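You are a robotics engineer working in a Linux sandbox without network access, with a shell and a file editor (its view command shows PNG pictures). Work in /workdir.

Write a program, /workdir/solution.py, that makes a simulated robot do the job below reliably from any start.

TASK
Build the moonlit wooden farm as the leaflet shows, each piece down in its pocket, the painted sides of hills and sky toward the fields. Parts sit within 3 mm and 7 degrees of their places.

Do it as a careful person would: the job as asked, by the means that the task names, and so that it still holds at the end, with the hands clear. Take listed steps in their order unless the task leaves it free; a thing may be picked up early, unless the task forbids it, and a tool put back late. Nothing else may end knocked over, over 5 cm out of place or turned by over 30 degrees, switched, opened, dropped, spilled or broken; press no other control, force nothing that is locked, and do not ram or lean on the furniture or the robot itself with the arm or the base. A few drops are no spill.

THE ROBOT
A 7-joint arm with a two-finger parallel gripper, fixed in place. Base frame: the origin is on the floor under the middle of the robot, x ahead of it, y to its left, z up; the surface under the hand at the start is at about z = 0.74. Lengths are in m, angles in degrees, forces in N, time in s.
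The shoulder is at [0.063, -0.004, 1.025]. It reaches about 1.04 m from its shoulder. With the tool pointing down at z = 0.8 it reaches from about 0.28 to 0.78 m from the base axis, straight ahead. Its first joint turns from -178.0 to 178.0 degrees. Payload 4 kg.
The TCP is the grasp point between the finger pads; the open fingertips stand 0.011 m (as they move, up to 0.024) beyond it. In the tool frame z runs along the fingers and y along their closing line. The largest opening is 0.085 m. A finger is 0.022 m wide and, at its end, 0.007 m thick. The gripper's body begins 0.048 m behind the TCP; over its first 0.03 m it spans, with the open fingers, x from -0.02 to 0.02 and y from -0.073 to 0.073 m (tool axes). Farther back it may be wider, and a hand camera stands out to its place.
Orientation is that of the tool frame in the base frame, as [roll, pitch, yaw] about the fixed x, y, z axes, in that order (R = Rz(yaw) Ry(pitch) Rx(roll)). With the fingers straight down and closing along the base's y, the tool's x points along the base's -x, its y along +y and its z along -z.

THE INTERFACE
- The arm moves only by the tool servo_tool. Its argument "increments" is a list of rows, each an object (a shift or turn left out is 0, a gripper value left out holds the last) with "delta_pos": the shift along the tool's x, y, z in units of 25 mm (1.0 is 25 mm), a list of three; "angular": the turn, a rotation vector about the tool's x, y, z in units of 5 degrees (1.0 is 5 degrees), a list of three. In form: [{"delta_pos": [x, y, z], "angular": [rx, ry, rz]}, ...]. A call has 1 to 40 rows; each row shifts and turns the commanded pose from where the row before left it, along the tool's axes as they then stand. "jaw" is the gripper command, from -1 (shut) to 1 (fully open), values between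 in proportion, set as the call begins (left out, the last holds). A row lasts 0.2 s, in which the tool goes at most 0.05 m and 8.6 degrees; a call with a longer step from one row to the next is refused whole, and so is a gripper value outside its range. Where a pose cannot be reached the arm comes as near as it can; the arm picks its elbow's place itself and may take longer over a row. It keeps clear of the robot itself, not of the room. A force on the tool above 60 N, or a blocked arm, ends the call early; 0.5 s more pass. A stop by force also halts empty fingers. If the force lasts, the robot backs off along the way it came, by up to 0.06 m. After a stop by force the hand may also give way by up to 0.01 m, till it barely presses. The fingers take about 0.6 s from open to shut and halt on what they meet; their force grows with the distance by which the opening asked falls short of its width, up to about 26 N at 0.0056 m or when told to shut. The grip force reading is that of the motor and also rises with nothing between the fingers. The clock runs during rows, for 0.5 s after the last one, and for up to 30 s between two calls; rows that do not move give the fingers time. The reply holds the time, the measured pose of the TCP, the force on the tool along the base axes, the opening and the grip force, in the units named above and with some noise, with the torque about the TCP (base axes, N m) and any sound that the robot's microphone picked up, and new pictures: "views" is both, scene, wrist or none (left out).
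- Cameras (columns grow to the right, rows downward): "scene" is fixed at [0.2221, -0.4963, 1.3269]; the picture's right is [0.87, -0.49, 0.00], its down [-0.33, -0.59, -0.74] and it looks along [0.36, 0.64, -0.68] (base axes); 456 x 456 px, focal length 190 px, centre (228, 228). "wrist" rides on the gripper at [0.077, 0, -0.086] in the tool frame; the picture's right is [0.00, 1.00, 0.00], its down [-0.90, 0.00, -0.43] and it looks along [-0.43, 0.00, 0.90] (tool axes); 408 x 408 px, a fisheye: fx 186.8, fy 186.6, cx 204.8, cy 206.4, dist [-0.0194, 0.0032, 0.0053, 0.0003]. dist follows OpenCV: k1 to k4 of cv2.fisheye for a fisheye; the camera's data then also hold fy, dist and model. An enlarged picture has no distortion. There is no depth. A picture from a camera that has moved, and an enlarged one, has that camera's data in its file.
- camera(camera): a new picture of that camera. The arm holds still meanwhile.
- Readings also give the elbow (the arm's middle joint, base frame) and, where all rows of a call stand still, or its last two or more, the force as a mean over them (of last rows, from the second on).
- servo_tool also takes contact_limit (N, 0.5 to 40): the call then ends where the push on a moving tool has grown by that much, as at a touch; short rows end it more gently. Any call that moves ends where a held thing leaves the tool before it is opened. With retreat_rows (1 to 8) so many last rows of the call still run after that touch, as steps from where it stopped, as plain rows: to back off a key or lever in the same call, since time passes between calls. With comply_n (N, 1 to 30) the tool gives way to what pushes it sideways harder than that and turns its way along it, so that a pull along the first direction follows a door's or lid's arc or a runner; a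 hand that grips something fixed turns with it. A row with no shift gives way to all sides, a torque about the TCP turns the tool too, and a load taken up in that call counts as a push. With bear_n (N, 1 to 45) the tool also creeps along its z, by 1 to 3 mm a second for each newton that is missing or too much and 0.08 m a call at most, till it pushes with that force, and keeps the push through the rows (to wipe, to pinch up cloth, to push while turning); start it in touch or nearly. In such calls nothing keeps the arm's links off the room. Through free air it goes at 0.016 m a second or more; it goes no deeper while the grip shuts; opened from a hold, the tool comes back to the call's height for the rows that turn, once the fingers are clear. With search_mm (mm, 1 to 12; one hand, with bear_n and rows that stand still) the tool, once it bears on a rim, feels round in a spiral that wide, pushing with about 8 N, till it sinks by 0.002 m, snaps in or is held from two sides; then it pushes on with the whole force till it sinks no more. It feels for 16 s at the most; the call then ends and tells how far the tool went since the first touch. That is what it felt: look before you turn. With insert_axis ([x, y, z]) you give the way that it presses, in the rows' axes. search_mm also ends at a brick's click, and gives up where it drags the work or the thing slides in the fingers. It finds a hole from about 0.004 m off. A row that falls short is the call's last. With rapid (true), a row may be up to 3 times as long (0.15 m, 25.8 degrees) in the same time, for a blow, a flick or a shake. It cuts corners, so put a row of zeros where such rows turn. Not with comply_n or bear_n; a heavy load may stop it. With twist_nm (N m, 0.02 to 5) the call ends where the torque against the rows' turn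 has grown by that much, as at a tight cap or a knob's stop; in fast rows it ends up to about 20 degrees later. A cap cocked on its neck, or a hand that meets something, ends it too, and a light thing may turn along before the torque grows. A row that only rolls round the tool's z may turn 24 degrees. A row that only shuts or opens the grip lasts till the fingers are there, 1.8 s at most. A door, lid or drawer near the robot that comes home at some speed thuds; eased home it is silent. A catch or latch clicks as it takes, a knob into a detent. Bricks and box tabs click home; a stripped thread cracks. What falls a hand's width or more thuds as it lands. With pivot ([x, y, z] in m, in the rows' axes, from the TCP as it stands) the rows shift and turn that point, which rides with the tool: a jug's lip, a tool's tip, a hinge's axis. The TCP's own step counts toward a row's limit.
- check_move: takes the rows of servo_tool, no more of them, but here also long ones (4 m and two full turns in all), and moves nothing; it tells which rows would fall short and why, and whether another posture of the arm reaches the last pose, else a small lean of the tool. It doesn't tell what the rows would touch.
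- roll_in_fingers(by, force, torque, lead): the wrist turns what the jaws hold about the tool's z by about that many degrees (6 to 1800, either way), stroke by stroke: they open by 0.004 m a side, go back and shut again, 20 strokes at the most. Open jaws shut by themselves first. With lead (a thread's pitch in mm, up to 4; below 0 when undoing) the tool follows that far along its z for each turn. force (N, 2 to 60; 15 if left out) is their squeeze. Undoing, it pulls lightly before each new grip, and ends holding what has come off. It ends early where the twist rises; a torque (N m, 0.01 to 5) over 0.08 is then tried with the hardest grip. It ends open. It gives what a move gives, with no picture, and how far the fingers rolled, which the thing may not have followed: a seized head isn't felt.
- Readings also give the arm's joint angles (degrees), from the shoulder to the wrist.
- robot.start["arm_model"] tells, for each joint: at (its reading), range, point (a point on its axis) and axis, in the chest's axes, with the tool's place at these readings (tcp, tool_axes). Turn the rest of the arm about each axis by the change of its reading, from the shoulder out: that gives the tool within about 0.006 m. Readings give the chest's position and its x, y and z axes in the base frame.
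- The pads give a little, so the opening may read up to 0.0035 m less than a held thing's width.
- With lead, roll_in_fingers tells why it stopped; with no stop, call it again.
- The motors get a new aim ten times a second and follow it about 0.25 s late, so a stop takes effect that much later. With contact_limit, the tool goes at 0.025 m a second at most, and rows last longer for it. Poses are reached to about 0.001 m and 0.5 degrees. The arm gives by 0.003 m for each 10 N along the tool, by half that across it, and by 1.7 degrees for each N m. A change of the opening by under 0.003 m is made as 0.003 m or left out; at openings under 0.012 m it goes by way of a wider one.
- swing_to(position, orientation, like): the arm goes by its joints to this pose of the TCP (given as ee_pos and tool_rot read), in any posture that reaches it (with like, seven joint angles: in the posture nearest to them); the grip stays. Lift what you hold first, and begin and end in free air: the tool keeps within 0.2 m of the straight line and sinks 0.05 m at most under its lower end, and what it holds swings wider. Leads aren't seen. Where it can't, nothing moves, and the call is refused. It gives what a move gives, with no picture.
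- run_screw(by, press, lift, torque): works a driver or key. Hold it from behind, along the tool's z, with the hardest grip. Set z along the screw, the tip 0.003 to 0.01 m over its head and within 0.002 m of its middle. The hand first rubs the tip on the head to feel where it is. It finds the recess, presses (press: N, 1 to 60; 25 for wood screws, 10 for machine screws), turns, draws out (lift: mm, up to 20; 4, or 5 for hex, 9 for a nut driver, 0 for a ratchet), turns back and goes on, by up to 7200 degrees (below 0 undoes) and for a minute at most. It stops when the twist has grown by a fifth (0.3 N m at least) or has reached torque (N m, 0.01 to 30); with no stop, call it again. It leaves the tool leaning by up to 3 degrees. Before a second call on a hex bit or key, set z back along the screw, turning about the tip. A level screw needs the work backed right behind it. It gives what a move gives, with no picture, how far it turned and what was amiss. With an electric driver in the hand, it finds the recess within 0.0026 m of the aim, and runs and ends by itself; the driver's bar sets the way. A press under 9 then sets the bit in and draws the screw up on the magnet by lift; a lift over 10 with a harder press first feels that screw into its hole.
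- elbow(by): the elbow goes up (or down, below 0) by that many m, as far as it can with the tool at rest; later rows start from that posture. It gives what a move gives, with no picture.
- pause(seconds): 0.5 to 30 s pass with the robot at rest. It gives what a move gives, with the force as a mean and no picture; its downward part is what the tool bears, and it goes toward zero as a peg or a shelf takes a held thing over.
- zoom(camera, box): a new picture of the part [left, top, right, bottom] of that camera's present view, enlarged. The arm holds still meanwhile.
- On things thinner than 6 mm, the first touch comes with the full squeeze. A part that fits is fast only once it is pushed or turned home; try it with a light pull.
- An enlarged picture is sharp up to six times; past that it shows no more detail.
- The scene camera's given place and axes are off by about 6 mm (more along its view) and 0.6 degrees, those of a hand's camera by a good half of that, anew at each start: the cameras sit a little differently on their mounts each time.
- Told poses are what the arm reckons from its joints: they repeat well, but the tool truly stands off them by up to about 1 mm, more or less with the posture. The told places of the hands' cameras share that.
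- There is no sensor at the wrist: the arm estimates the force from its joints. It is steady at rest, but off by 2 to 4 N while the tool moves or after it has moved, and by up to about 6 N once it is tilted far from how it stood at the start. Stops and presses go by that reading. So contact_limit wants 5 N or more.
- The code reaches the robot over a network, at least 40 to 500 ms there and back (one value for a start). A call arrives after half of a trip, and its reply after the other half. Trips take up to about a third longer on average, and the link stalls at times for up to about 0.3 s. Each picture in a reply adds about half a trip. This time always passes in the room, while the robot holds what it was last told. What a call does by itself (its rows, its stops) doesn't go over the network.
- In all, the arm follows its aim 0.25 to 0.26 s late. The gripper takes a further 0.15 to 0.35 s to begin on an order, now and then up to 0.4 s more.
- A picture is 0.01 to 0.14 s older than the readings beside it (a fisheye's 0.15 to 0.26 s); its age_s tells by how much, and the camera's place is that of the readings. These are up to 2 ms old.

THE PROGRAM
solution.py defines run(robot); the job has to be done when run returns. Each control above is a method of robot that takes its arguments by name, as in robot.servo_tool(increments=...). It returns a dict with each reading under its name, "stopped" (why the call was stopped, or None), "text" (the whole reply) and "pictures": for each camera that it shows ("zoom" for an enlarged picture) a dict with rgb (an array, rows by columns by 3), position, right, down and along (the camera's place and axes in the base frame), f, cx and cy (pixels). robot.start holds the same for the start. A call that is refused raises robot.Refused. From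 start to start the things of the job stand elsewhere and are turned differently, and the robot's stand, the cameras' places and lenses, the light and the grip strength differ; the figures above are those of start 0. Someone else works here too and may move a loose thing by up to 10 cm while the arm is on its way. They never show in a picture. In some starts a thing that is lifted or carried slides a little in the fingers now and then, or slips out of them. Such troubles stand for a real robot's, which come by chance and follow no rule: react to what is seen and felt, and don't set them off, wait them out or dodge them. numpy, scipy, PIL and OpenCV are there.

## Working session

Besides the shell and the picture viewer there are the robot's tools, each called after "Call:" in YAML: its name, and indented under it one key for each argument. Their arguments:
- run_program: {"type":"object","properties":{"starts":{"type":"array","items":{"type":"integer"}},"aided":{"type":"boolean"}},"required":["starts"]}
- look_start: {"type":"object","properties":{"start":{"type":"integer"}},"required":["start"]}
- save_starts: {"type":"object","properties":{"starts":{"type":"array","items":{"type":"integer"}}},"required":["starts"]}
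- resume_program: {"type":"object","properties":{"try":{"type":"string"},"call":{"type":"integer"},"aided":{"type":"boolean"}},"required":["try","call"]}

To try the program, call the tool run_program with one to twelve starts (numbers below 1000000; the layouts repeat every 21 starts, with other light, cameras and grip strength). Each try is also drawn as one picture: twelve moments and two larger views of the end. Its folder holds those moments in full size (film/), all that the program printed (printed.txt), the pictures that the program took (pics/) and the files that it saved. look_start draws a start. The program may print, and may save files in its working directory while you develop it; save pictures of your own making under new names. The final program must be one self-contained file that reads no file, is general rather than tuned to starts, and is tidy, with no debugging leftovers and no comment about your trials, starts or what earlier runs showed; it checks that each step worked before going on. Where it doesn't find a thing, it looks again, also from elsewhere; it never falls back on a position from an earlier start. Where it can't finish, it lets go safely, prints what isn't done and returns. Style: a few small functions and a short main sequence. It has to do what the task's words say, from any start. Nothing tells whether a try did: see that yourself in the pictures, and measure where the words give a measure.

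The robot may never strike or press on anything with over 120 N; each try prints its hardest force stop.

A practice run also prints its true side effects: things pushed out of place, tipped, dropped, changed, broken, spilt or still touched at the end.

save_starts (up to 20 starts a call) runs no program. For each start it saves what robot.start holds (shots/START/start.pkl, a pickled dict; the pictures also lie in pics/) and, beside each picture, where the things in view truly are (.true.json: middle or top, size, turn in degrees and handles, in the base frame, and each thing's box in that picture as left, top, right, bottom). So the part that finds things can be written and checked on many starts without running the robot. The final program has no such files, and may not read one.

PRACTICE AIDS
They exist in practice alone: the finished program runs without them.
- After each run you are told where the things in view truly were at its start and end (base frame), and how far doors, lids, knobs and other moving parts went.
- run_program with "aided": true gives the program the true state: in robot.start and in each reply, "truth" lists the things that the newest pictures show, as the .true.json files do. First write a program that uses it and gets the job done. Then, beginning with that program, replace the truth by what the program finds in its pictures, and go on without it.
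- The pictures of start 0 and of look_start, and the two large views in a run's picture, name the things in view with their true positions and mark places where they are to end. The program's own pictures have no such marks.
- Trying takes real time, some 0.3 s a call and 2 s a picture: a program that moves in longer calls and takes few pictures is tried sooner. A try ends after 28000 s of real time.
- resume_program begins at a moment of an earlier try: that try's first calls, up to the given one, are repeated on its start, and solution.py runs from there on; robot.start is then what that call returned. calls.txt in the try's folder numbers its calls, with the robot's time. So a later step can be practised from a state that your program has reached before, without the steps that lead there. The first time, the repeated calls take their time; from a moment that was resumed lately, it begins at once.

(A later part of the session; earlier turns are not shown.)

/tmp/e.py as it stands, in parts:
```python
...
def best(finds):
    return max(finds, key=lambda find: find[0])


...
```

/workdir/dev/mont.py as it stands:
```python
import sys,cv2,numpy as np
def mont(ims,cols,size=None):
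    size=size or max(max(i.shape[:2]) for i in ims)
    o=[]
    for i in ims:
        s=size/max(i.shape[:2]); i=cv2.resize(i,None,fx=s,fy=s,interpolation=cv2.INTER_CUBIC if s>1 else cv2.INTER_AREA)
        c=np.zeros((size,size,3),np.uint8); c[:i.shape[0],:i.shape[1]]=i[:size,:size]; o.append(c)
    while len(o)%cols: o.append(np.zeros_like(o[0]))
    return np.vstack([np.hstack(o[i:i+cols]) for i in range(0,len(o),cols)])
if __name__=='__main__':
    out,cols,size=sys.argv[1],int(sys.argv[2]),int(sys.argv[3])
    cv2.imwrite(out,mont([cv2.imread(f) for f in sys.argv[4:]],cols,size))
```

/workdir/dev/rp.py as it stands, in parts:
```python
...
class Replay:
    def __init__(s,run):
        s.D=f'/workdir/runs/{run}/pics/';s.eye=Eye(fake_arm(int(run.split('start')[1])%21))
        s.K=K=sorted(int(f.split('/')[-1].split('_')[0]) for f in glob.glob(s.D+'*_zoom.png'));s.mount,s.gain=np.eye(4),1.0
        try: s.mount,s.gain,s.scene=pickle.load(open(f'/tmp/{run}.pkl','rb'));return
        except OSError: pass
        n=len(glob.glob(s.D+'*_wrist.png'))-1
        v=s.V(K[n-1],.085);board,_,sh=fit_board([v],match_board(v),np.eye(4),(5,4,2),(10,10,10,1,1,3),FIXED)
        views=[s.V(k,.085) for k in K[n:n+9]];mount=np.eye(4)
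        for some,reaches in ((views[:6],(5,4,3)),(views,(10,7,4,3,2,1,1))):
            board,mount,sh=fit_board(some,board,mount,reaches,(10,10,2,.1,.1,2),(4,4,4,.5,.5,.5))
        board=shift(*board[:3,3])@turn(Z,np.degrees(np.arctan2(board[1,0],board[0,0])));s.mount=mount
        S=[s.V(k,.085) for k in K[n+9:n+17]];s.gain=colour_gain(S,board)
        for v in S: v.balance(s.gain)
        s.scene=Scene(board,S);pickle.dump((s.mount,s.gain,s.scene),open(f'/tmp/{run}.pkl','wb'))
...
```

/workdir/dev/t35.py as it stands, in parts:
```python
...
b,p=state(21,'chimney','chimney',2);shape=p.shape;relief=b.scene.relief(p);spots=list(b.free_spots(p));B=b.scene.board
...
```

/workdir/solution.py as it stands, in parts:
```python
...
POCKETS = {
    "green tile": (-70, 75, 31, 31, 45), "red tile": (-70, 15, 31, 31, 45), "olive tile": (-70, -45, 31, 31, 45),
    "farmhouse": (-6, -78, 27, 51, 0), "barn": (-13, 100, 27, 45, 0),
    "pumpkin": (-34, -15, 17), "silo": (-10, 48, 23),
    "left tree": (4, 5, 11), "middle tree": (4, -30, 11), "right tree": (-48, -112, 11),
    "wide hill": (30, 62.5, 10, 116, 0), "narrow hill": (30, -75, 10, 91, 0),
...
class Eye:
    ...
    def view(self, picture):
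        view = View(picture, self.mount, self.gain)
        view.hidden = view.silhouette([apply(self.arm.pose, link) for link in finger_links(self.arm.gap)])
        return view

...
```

```bash
cd /workdir
cat > dev/t72.py <<'E'
import sys,glob,cv2,numpy as np
k=lambda f:int(f.split('/')[-1].split('_')[0])
rows=[]
for d in sorted(glob.glob('/workdir/runs/034_start*')):
    fs=sorted(glob.glob(d+'/pics/*.png'),key=k)
    a=cv2.imread(fs[-17])[:270];b=cv2.resize(cv2.imread(fs[-3]),(120,120),interpolation=cv2.INTER_AREA)
    a=np.hstack([a,np.vstack([b,cv2.resize(cv2.imread(fs[-12]),(120,150),interpolation=cv2.INTER_AREA)])]);cv2.putText(a,d.split('start')[-1],(4,262),0,.7,(0,0,255),2);rows.append(a)
cv2.imwrite('/tmp/b.png',np.vstack([np.hstack(rows[i:i+3]) for i in range(0,12,3)]))
E
python3 dev/t72.py
cd dev; cat > t73.py <<'E'
"""true end positions of run 034 against the pockets (board pose by least squares)"""
from util import *
N=['sky','olive hill','wide hill','narrow hill','moon','T','T','T','green tile','red tile','olive tile','barn','barn','farmhouse','farmhouse','farmhouse']
D={170:"469 -332 442 -305 470 -246 373 -343 430 -343 387 -293 411 -268 292 -314 408 -166 366 -209 323 -251 466 -189 466 -189 346 -320 346 -320 346 -321",
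171:"398 -403 372 -376 400 -317 303 -414 360 -414 316 -364 341 -339 222 -385 339 -237 295 -279 253 -321 396 -260 396 -260 275 -391 275 -390 276 -390",
173:"468 -332 442 -305 470 -246 372 -343 431 -344 292 -314 411 -268 386 -293 408 -167 366 -209 323 -251 466 -189 467 -189 346 -320 346 -320 346 -320",
176:"469 -473 442 -447 470 -387 373 -484 430 -485 292 -455 386 -434 411 -409 408 -307 365 -350 324 -393 466 -329 466 -329 346 -461 346 -461 346 -461",
181:"469 -403 442 -376 470 -317 373 -413 431 -415 292 -385 411 -339 387 -364 408 -237 366 -279 324 -322 466 -260 466 -260 346 -390 346 -391 346 -391",
182:"504 -368 476 -341 505 -281 409 -379 466 -379 422 -328 327 -350 447 -304 443 -202 401 -244 359 -287 502 -225 502 -225 381 -355 381 -356 381 -355",
183:"504 -297 477 -270 505 -211 409 -308 466 -308 447 -233 327 -278 422 -258 444 -131 401 -173 359 -216 502 -154 502 -154 381 -285 381 -285 381 -286",
185:"468 -333 441 -306 469 -246 373 -343 430 -344 411 -268 386 -293 291 -315 408 -166 366 -209 323 -252 466 -189 466 -189 345 -320 346 -320 346 -321",
186:"504 -297 477 -270 506 -211 409 -308 466 -308 327 -279 447 -233 422 -258 444 -131 401 -173 359 -216 502 -153 501 -153 381 -284 382 -284 382 -284",
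187:"434 -366 407 -340 435 -280 338 -378 395 -378 256 -349 375 -303 351 -327 372 -201 330 -243 288 -286 431 -223 430 -223 310 -354 310 -354 310 -354",
189:"566 46 528 47 506 108 507 -29 547 12 480 16 480 51 428 -65 406 121 406 61 406 1 463 147 463 147 470 -31 471 -32 471 -32",
190:"504 -438 477 -411 505 -352 409 -449 466 -449 447 -374 328 -420 422 -399 443 -273 401 -315 359 -357 502 -295 501 -295 381 -426 382 -426 382 -426"}
for s,t in D.items():
    q=np.array(t.split(),float).view(complex);best=[]
    for trees in itertools.permutations(['left tree','middle tree','right tree']):
        p=np.array([complex(*POCKETS[n][:2]) for n in N[:5]+list(trees)+N[8:]]);p=p-p.mean();r=np.vdot(p,q-q.mean());best.append(np.abs(p*r/abs(r)-q+q.mean()).max())
    print(s,'worst offset %.1f mm'%min(best),end='; ')
E
python3 t73.py; echo; ls ../runs/034_start187/pics/*.png | sed 's/.*\///;s/_zoom.png//' | sort -n | tail -125 | tr '\n' ' '
```

```text
170 worst offset 1.1 mm; 171 worst offset 0.9 mm; 173 worst offset 1.1 mm; 176 worst offset 0.8 mm; 181 worst offset 1.0 mm; 182 worst offset 1.0 mm; 183 worst offset 1.4 mm; 185 worst offset 1.1 mm; 186 worst offset 0.9 mm; 187 worst offset 0.9 mm; 189 worst offset 0.9 mm; 190 worst offset 0.9 mm; 
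488 499 500 510 512 514 516 518 520 527 528 529 538 540 543 545 547 550 552 554 557 559 563 565 567 574 575 585 586 593 594 603 604 613 614 627 628 638 639 650 651 663 664 680 681 696 697 706 715 724 731 746 759 774 782 794 803 814 824 826 828 835 836 852 856 858 860 862 869 870 881 883 888 889 891 892 894 895 902 903 904 920 921 923 924 928 930 932 940 941 952 953 966 968 970 971 973 974 976 977 986 987 988 1008 1009 1011 1012 1017 1020 1022 1025 1028 1030 1032 1035 1038 1039 1041 1042 1044 1046 1048 1049 1051 1052 
```

```bash
cd /workdir; md5sum solution.py solution_final_034.py; wc solution.py; ls -la /tmp/b.png
```

```text
59bde558a5ed7ac9e6def0c5b5c6e0fa  solution.py
59bde558a5ed7ac9e6def0c5b5c6e0fa  solution_final_034.py
 1685 10466 86202 solution.py
-rw-r--r-- 1 agent agent 2531362 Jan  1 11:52 /tmp/b.png
```

View /tmp/b.png

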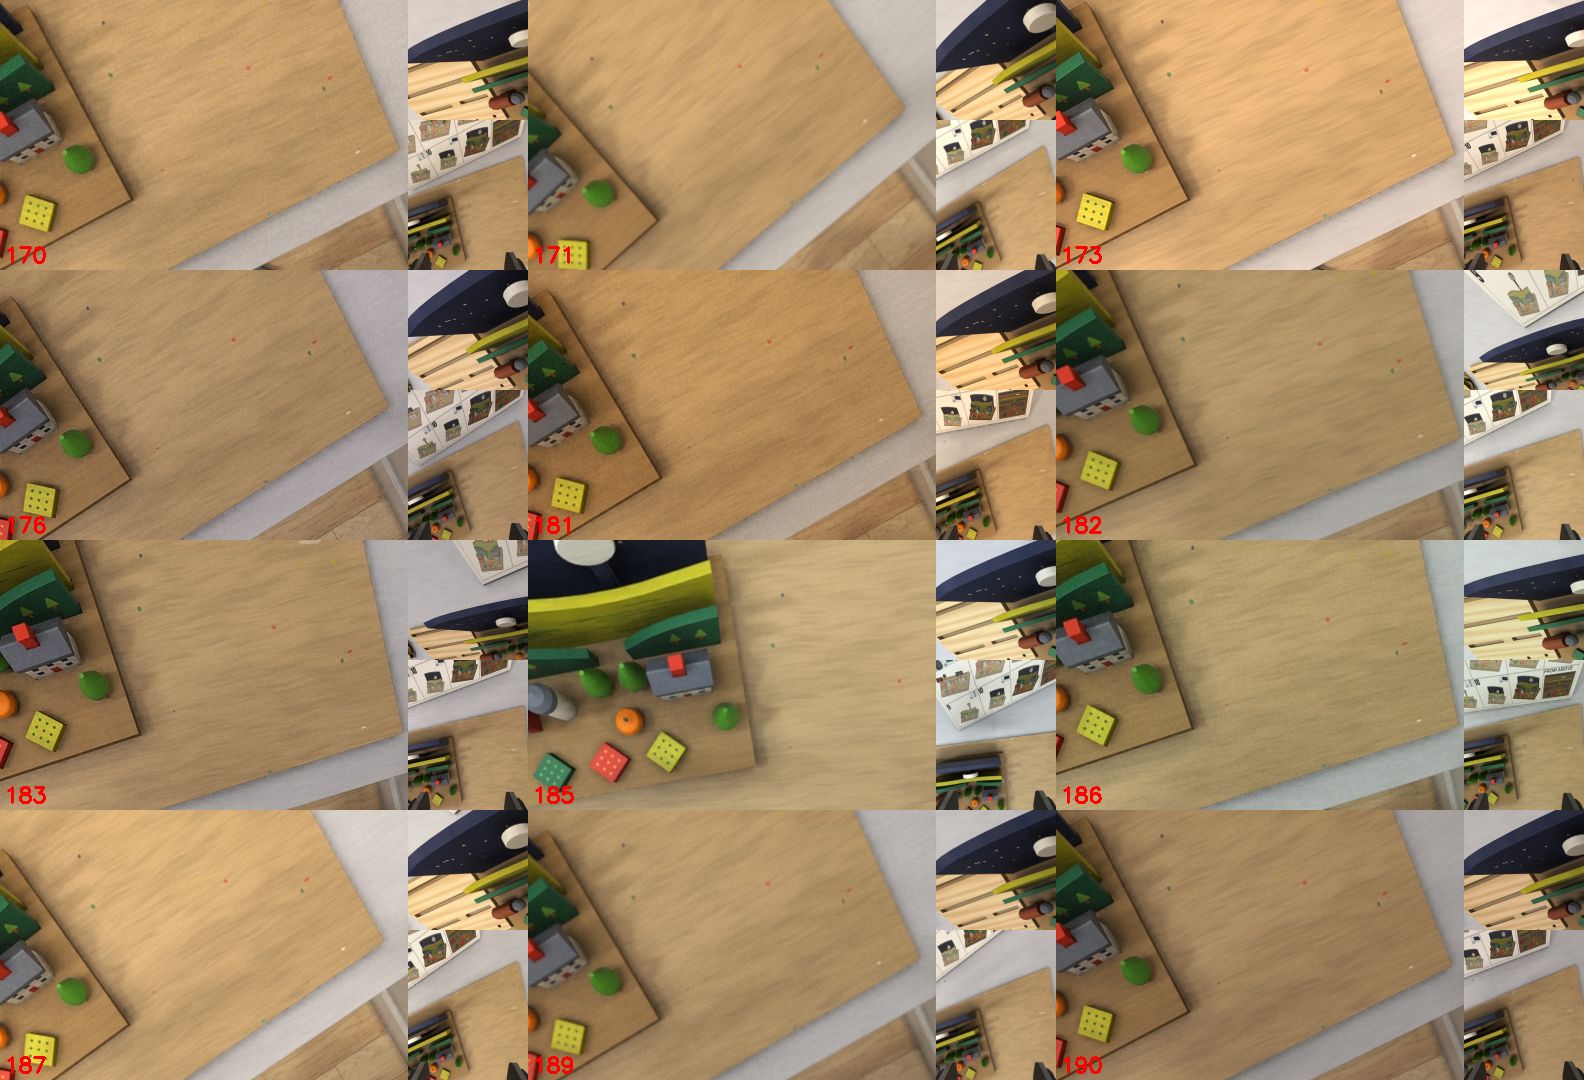

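```bash
cd /workdir; cat dev/t62.py; echo ----; cat dev/t72.py; OMP_NUM_THREADS=1 python3 dev/t62.py 034 /tmp/b.png; ls runs/034_start170 runs/034_start170/film; ls runs/034_start170/pics | tail -20
```

```text
"""t62.py RUN OUT: among the last pictures of each try, the one that shows the pumpkin best, cropped round it"""
import sys,glob,cv2,numpy as np
run,out=sys.argv[1],sys.argv[2]
k=lambda f:int(f.split('/')[-1].split('_')[0])
rows=[]
for d in sorted(glob.glob(f'/workdir/runs/{run}_start*')):
    best=None
    for f in sorted(glob.glob(d+'/pics/*.png'),key=k)[-22:]:
        im=cv2.imread(f);h=cv2.cvtColor(im,cv2.COLOR_BGR2HSV)
        m=((h[...,0]>7)&(h[...,0]<17)&(h[...,1]>205)&(h[...,2]>110)).astype(np.uint8)
        n,l,s,c=cv2.connectedComponentsWithStats(m)
        for i in range(1,n):
            r=np.sqrt(s[i,4]/np.pi);edge=min(*c[i],*(np.array(im.shape[1::-1])-c[i]))
            sc=r*min(1,edge/(3*r))
            if best is None or sc>best[0]: best=(sc,f,c[i],r,im)
    sc,f,c,r,im=best
    w=int(min(max(r*13,60),im.shape[0]));x,y=np.clip(c-w/2,0,im.shape[0]-w).astype(int)
    im=cv2.resize(im[y:y+w,x:x+w],(400,400),interpolation=cv2.INTER_CUBIC);cv2.putText(im,d.split('start')[-1]+':'+str(k(f)),(4,18),0,.6,(0,255,255),2);rows.append(im)
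while len(rows)%4: rows.append(rows[0]*0)
cv2.imwrite(out,np.vstack([np.hstack(rows[i:i+4]) for i in range(0,len(rows),4)]))
----
import sys,glob,cv2,numpy as np
k=lambda f:int(f.split('/')[-1].split('_')[0])
rows=[]
for d in sorted(glob.glob('/workdir/runs/034_start*')):
    fs=sorted(glob.glob(d+'/pics/*.png'),key=k)
    a=cv2.imread(fs[-17])[:270];b=cv2.resize(cv2.imread(fs[-3]),(120,120),interpolation=cv2.INTER_AREA)
    a=np.hstack([a,np.vstack([b,cv2.resize(cv2.imread(fs[-12]),(120,150),interpolation=cv2.INTER_AREA)])]);cv2.putText(a,d.split('start')[-1],(4,262),0,.7,(0,0,255),2);rows.append(a)
cv2.imwrite('/tmp/b.png',np.vstack([np.hstack(rows[i:i+3]) for i in range(0,12,3)]))
runs/034_start170:
calls.txt
film
film.png
pics
printed.txt
solution.py

runs/034_start170/film:
00_0s.png
01_41s.png
02_87s.png
03_162s.png
04_233s.png
05_326s.png
06_455s.png
07_625s.png
08_820s.png
09_1010s.png
10_1185s.png
11_1327s.png
802_zoom.json
802_zoom.png
803_zoom.json
803_zoom.png
805_zoom.json
805_zoom.png
806_zoom.json
806_zoom.png
809_zoom.json
809_zoom.png
811_zoom.json
811_zoom.png
813_zoom.json
813_zoom.png
814_zoom.json
814_zoom.png
816_zoom.json
816_zoom.png
817_zoom.json
817_zoom.png
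```

View /tmp/b.png

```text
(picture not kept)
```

```bash
cd /workdir; md5sum solution.py; cat runs/034_start187/printed.txt; cat dev/t61.py; OMP_NUM_THREADS=1 python3 dev/t61.py 034_start187 563 900 /tmp/a.png 200 8
```

```text
59bde558a5ed7ac9e6def0c5b5c6e0fa  solution.py
Trouble: the wide hill does not go in
The farm is built.
"""t61.py DIR FROM TO OUT [size cols]: pictures of a try between two calls"""
import sys,glob,cv2,numpy as np
d,a,b,out=sys.argv[1],int(sys.argv[2]),int(sys.argv[3]),sys.argv[4]
size=int(sys.argv[5]) if len(sys.argv)>5 else 260; cols=int(sys.argv[6]) if len(sys.argv)>6 else 6
k=lambda f:int(f.split('/')[-1].split('_')[0])
rows=[]
for f in sorted(glob.glob(f'/workdir/runs/{d}/pics/*.png'),key=k):
    if a<=k(f)<=b:
        im=cv2.resize(cv2.imread(f),(size,size),interpolation=cv2.INTER_AREA);cv2.putText(im,str(k(f)),(4,18),0,.6,(0,255,255),2);rows.append(im)
print(len(rows))
while len(rows)%cols: rows.append(rows[0]*0)
cv2.imwrite(out,np.vstack([np.hstack(rows[i:i+cols]) for i in range(0,len(rows),cols)]))
56
```

View /tmp/a.png

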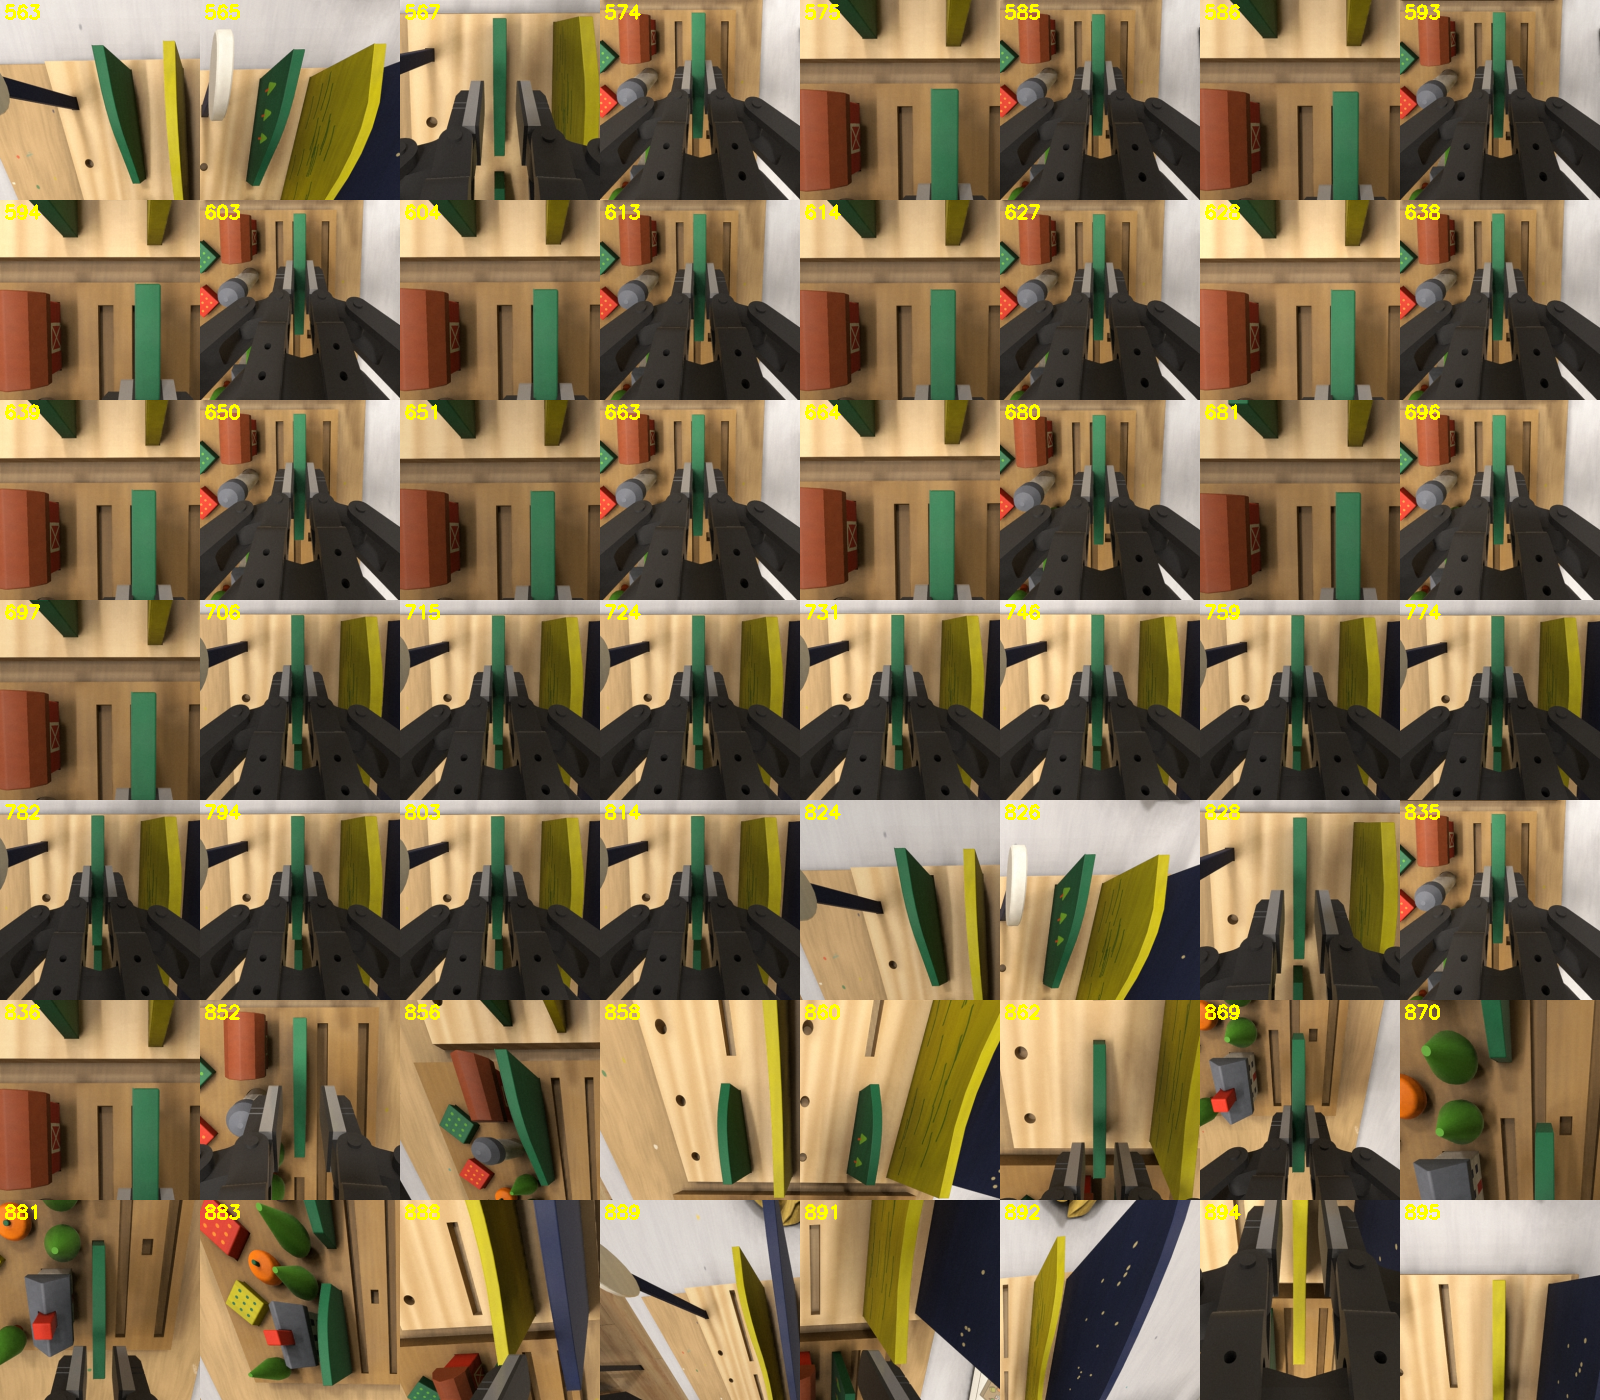

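```bash
cd /workdir; sed -n 565,612p runs/034_start187/calls.txt | cut -c1-230; echo ...; sed -n 828,856p runs/034_start187/calls.txt | cut -c1-230; cat dev/rp.py; grep -n "^def \|^class \|^    def " solution.py
```

```text
565 1094.6 s servo_tool
566 1095.7 s servo_tool
567 1096.7 s servo_tool
568 1099.0 s servo_tool
569 1101.0 s servo_tool
570 1103.5 s servo_tool
571 1103.9 s zoom
572 1104.5 s zoom
573 1105.9 s servo_tool
574 1107.6 s servo_tool
575 1109.5 s servo_tool
576 1110.5 s servo_tool
577 1111.6 s servo_tool
578 1112.7 s servo_tool
579 1114.9 s servo_tool
580 1116.5 s servo_tool
581 1118.6 s servo_tool
582 1119.0 s zoom
583 1119.6 s zoom
584 1121.0 s servo_tool
585 1122.7 s servo_tool
586 1124.5 s servo_tool
587 1125.6 s servo_tool
588 1126.7 s servo_tool
589 1127.8 s servo_tool
590 1128.8 s servo_tool
591 1131.2 s servo_tool
592 1132.7 s servo_tool
593 1134.8 s servo_tool
594 1135.2 s zoom
595 1135.8 s zoom
596 1137.2 s servo_tool
597 1138.9 s servo_tool
598 1140.8 s servo_tool
599 1141.9 s servo_tool
600 1142.9 s servo_tool
601 1144.0 s servo_tool
602 1145.1 s servo_tool
603 1146.2 s servo_tool
604 1148.7 s servo_tool
605 1150.3 s servo_tool
606 1152.4 s servo_tool
607 1152.8 s zoom
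608 1153.4 s zoom
609 1155.0 s servo_tool
610 1157.0 s servo_tool
611 1159.5 s servo_tool
612 1160.6 s servo_tool
...
828 1511.5 s servo_tool
829 1511.9 s zoom
830 1512.4 s zoom
831 1515.9 s servo_tool
832 1516.3 s zoom
833 1516.9 s zoom
834 1518.8 s servo_tool
835 1522.7 s servo_tool
836 1524.2 s servo_tool
837 1526.3 s servo_tool
838 1527.9 s servo_tool
839 1531.3 s servo_tool
840 1531.7 s zoom
841 1532.3 s zoom
842 1533.0 s zoom
843 1534.3 s servo_tool
844 1536.0 s servo_tool
845 1537.7 s servo_tool
846 1538.8 s servo_tool
847 1539.9 s servo_tool
848 1541.0 s servo_tool
849 1543.8 s servo_tool
850 1546.1 s servo_tool
851 1547.1 s servo_tool
852 1549.2 s servo_tool
853 1551.3 s servo_tool
854 1552.4 s servo_tool
855 1555.9 s servo_tool
856 1557.4 s servo_tool
"""offline replay of a final build's pictures: R=Replay('033_start155'); R.V(k,gap), R.scene"""
from util import *
class Replay:
    def __init__(s,run):
        s.D=f'/workdir/runs/{run}/pics/';s.eye=Eye(fake_arm(int(run.split('start')[1])%21))
        s.K=K=sorted(int(f.split('/')[-1].split('_')[0]) for f in glob.glob(s.D+'*_zoom.png'));s.mount,s.gain=np.eye(4),1.0
        try: s.mount,s.gain,s.scene=pickle.load(open(f'/tmp/{run}.pkl','rb'));return
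        except OSError: pass
        n=len(glob.glob(s.D+'*_wrist.png'))-1
        v=s.V(K[n-1],.085);board,_,sh=fit_board([v],match_board(v),np.eye(4),(5,4,2),(10,10,10,1,1,3),FIXED)
        views=[s.V(k,.085) for k in K[n:n+9]];mount=np.eye(4)
        for some,reaches in ((views[:6],(5,4,3)),(views,(10,7,4,3,2,1,1))):
            board,mount,sh=fit_board(some,board,mount,reaches,(10,10,2,.1,.1,2),(4,4,4,.5,.5,.5))
        board=shift(*board[:3,3])@turn(Z,np.degrees(np.arctan2(board[1,0],board[0,0])));s.mount=mount
        S=[s.V(k,.085) for k in K[n+9:n+17]];s.gain=colour_gain(S,board)
        for v in S: v.balance(s.gain)
        s.scene=Scene(board,S);pickle.dump((s.mount,s.gain,s.scene),open(f'/tmp/{run}.pkl','wb'))
    def V(s,k,gap):
        p=json.load(open(f'{s.D}{k:03d}_zoom.json'));p['rgb']=cv2.imread(f'{s.D}{k:03d}_zoom.png')[:,:,::-1].copy()
        v=View(p,s.mount,s.gain);v.tool=v.told@inverse(s.eye.place);v.index=k
        v.hidden=v.silhouette([apply(v.tool,l) for l in finger_links(gap)]);return v
17:class Failed(Exception):
23:def frame(rotation=np.eye(3), position=(0, 0, 0)):
29:def shift(x=0.0, y=0.0, z=0.0):
33:def turn(axis, degrees):
37:def nudge(step):
42:def inverse(pose):
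46:def apply(pose, points):
50:def unit(vectors):
54:def angle(a, b):
58:def apart(a, b):
64:def about(point, rotation):
68:def disc(radius):
72:def arch(heights):
81:class Relief:
85:    def __init__(self, solids=(), below=None):
98:    def cells(self, points):
101:    def at(self, points, around=0):
107:    def room(self, points, around):
111:    def clearings(self, lowest, highest):
115:    def cut(self, points):
137:def ring(radius, height, count=24):
142:def box(xs, ys, zs):
146:def block(depth, width, bottom, top):
150:def bevelled(depth, width, height, bevel=0.9):
154:def lathed(*profile):
158:def gabled(length, *profile):
162:class Shape:
169:    def __init__(self, *solids, folds, sink, tilts, holds):
184:def tile(paint):
189:def house(paint, width, height):
194:def roof(paint, length, tilts, *profile):
199:def panel(paint, holds, *skyline):
260:class View:
263:    def __init__(self, picture, mount=np.eye(4), gain=1.0):
274:    def balance(self, gain):
285:    def project(self, points, pose=None):
293:    def on_level(self, pixels, height):
297:    def pixel_size(self, point):
300:    def shows(self, pixels, margin=3):
304:    def silhouette(self, solids, margin=0):
309:def filled(size, polygons):
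316:def sample(image, pixels):
326:def pocket_outline(x, y, depth, width=None, yaw=0):
335:def rim_points(names):
347:def level_grid(centre, height):
352:def match_board(view, empty=tuple(POCKETS)):
374:def colour_gain(views, board):
383:def marked_area(views, marks, centre):
395:def printed_paper(view):
402:def find_mat(views, board):
409:def find_leaflet(views, board):
419:def find_rims(view, board, points, directions, reach):
434:def fit_board(views, board, mount, reaches, board_play, mount_play, empty=tuple(POCKETS)):
442:    def misfit(step):
463:def outline(shape, pose, view):
485:def find_edges(shape, pose, view, ground, reach):
507:def fit_piece(shape, pose, views, ground, play, reaches=(6, 4, 3, 2, 1.5), pivot=None):
512:    def moved(step):
532:def likeness(shape, pose, views, ground):
546:def fit_cases(shape, pose, views, ground, cases, pivot=None):
552:def slide(shape, pose, views):
554:    def gain(along):
561:def likeliest(finds):
565:def showing(views, shape, pose):
569:def stars(pose, views):
581:def dots(pose, views):
594:def trimmings(shape, pose, view):
600:def patches(shape, view, taken):
614:def cover(shape, view, patch, floor, attitude):
627:def guesses(shape, view, taken, ground, attitudes):
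637:def fit_resting(shape, pose, views, ground, lean):
652:def fit_astride(shape, pose, views, ground):
661:def find_piece(shape, views, taken, ground, enough=1.0):
680:def kind(place):
684:class Piece:
685:    def __init__(self, name):
688:    def solids(self):
692:    def middle(self):
696:    def top(self):
700:    def tilt(self):
703:    def resolve(self, upward, views):
716:class Scene:
722:    def __init__(self, board, views):
737:    def move_board(self, board):
744:    def empty_pockets(self):
747:    def loose(self):
750:    def uppermost(self, place):
754:    def undo(self, place):
759:    def on_board(self, piece):
762:    def seat(self, place):
771:    def relief(self, *without):
775:    def search(self, views, piece, enough=0.7, before=None, least=0.35):
791:    def face_sky(self, views):
796:    def search_lost(self, views):
801:    def misses(self, views, piece):
805:    def search_moved(self, views):
819:def fingertips(gap):
824:def finger_links(gap):
835:def hand_points(gap):
848:class Arm:
851:    def __init__(self, robot):
861:    def pose(self):
865:    def gap(self):
868:    def forward(self, joints):
879:    def twist(self, pose):
884:    def coordinates(self, pose):
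888:    def pose_at(self, where):
891:    def bearing(self, point):
894:    def stretch(self, pose):
898:    def posture(self, pose):
917:    def reaches(self, *poses):
920:    def way(self, start, end, pace, ease=3):
935:    def move(self, *targets, pace=45 * MM, rest=0, gap=None, **options):
955:    def travel(self, *targets, **options):
960:    def settle(self, target, point):
974:    def press(self, way, force):
984:    def needs_swing(self, twist):
987:    def twist_to(self, twist):
1001:    def grip(self, gap):
1005:class Eye:
1008:    def __init__(self, arm):
1013:    def view(self, picture):
1018:    def wide(self):
1021:    def zoom(self, point, radius):
1030:    def vantage(self, point, offset, twist=0.0):
1042:def pinches(shape):
1053:def grasps(shape, pose, lean):
1069:def plan_move(arm, relief, shape, pose, targets, lean):
1073:    def tightness(tool, gap):
1081:    def reaches(tool, gap):
1122:def fly(arm, target):
1128:def find_board(arm, eye):
1139:def calibrate(arm, eye, board):
1159:def survey(arm, eye, board):
1168:def read_scene(views, eye, board):
1178:def explore(arm, eye):
1204:def in_hand(shape):
1212:class Builder:
1213:    def __init__(self, robot):
1222:    def headroom(self, relief, tool, gap):
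1229:    def above(self, tool, gap=None):
1234:    def route(self, relief, start, end, gap):
1243:    def find_route(self, target, gap):
1262:    def go(self, target, gap=None, rest=3):
1276:    def turn_hand(self, twist):
1285:    def look_around(self):
1298:    def close_ups(self, piece):
1303:    def viewpoints(self, piece, twist):
1317:    def look_at(self, piece, twist, sides):
1326:    def inspect(self, piece, twist):
1338:    def check_grasp(self):
1354:    def fit_pockets(self, plank, empty, point, radius=0.07):
1361:    def check_board(self, point):
1375:    def check_place(self, place, twin):
1403:    def check_seat(self, piece, seat, views=()):
1423:    def pick(self, piece, plan, views):
1455:    def lead_with_corner(self, seat, depth):
1466:    def lower(self, seat, depth, tries):
1481:    def release(self):
1491:    def insert(self, place, twin):
1502:    def put_down(self, target):
1511:    def push(self, start, way):
1522:    def free_spots(self, piece):
1531:    def plan_aside(self, piece, place):
1557:    def plan_into(self, piece, place):
1562:    def plan_push(self, piece):
1576:    def behind_sky(self, piece):
1580:    def sky_aside(self):
1587:    def has_room(self, piece, place):
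1592:    def bring(self, piece, place, twist=0.0):
1614:    def advance(self, place):
1629:    def attempt(self, step, *arguments):
1638:    def recover(self):
1650:    def fill(self, place):
1662:    def build(self, places):
1670:    def withdraw(self):
1674:def run(robot):
```

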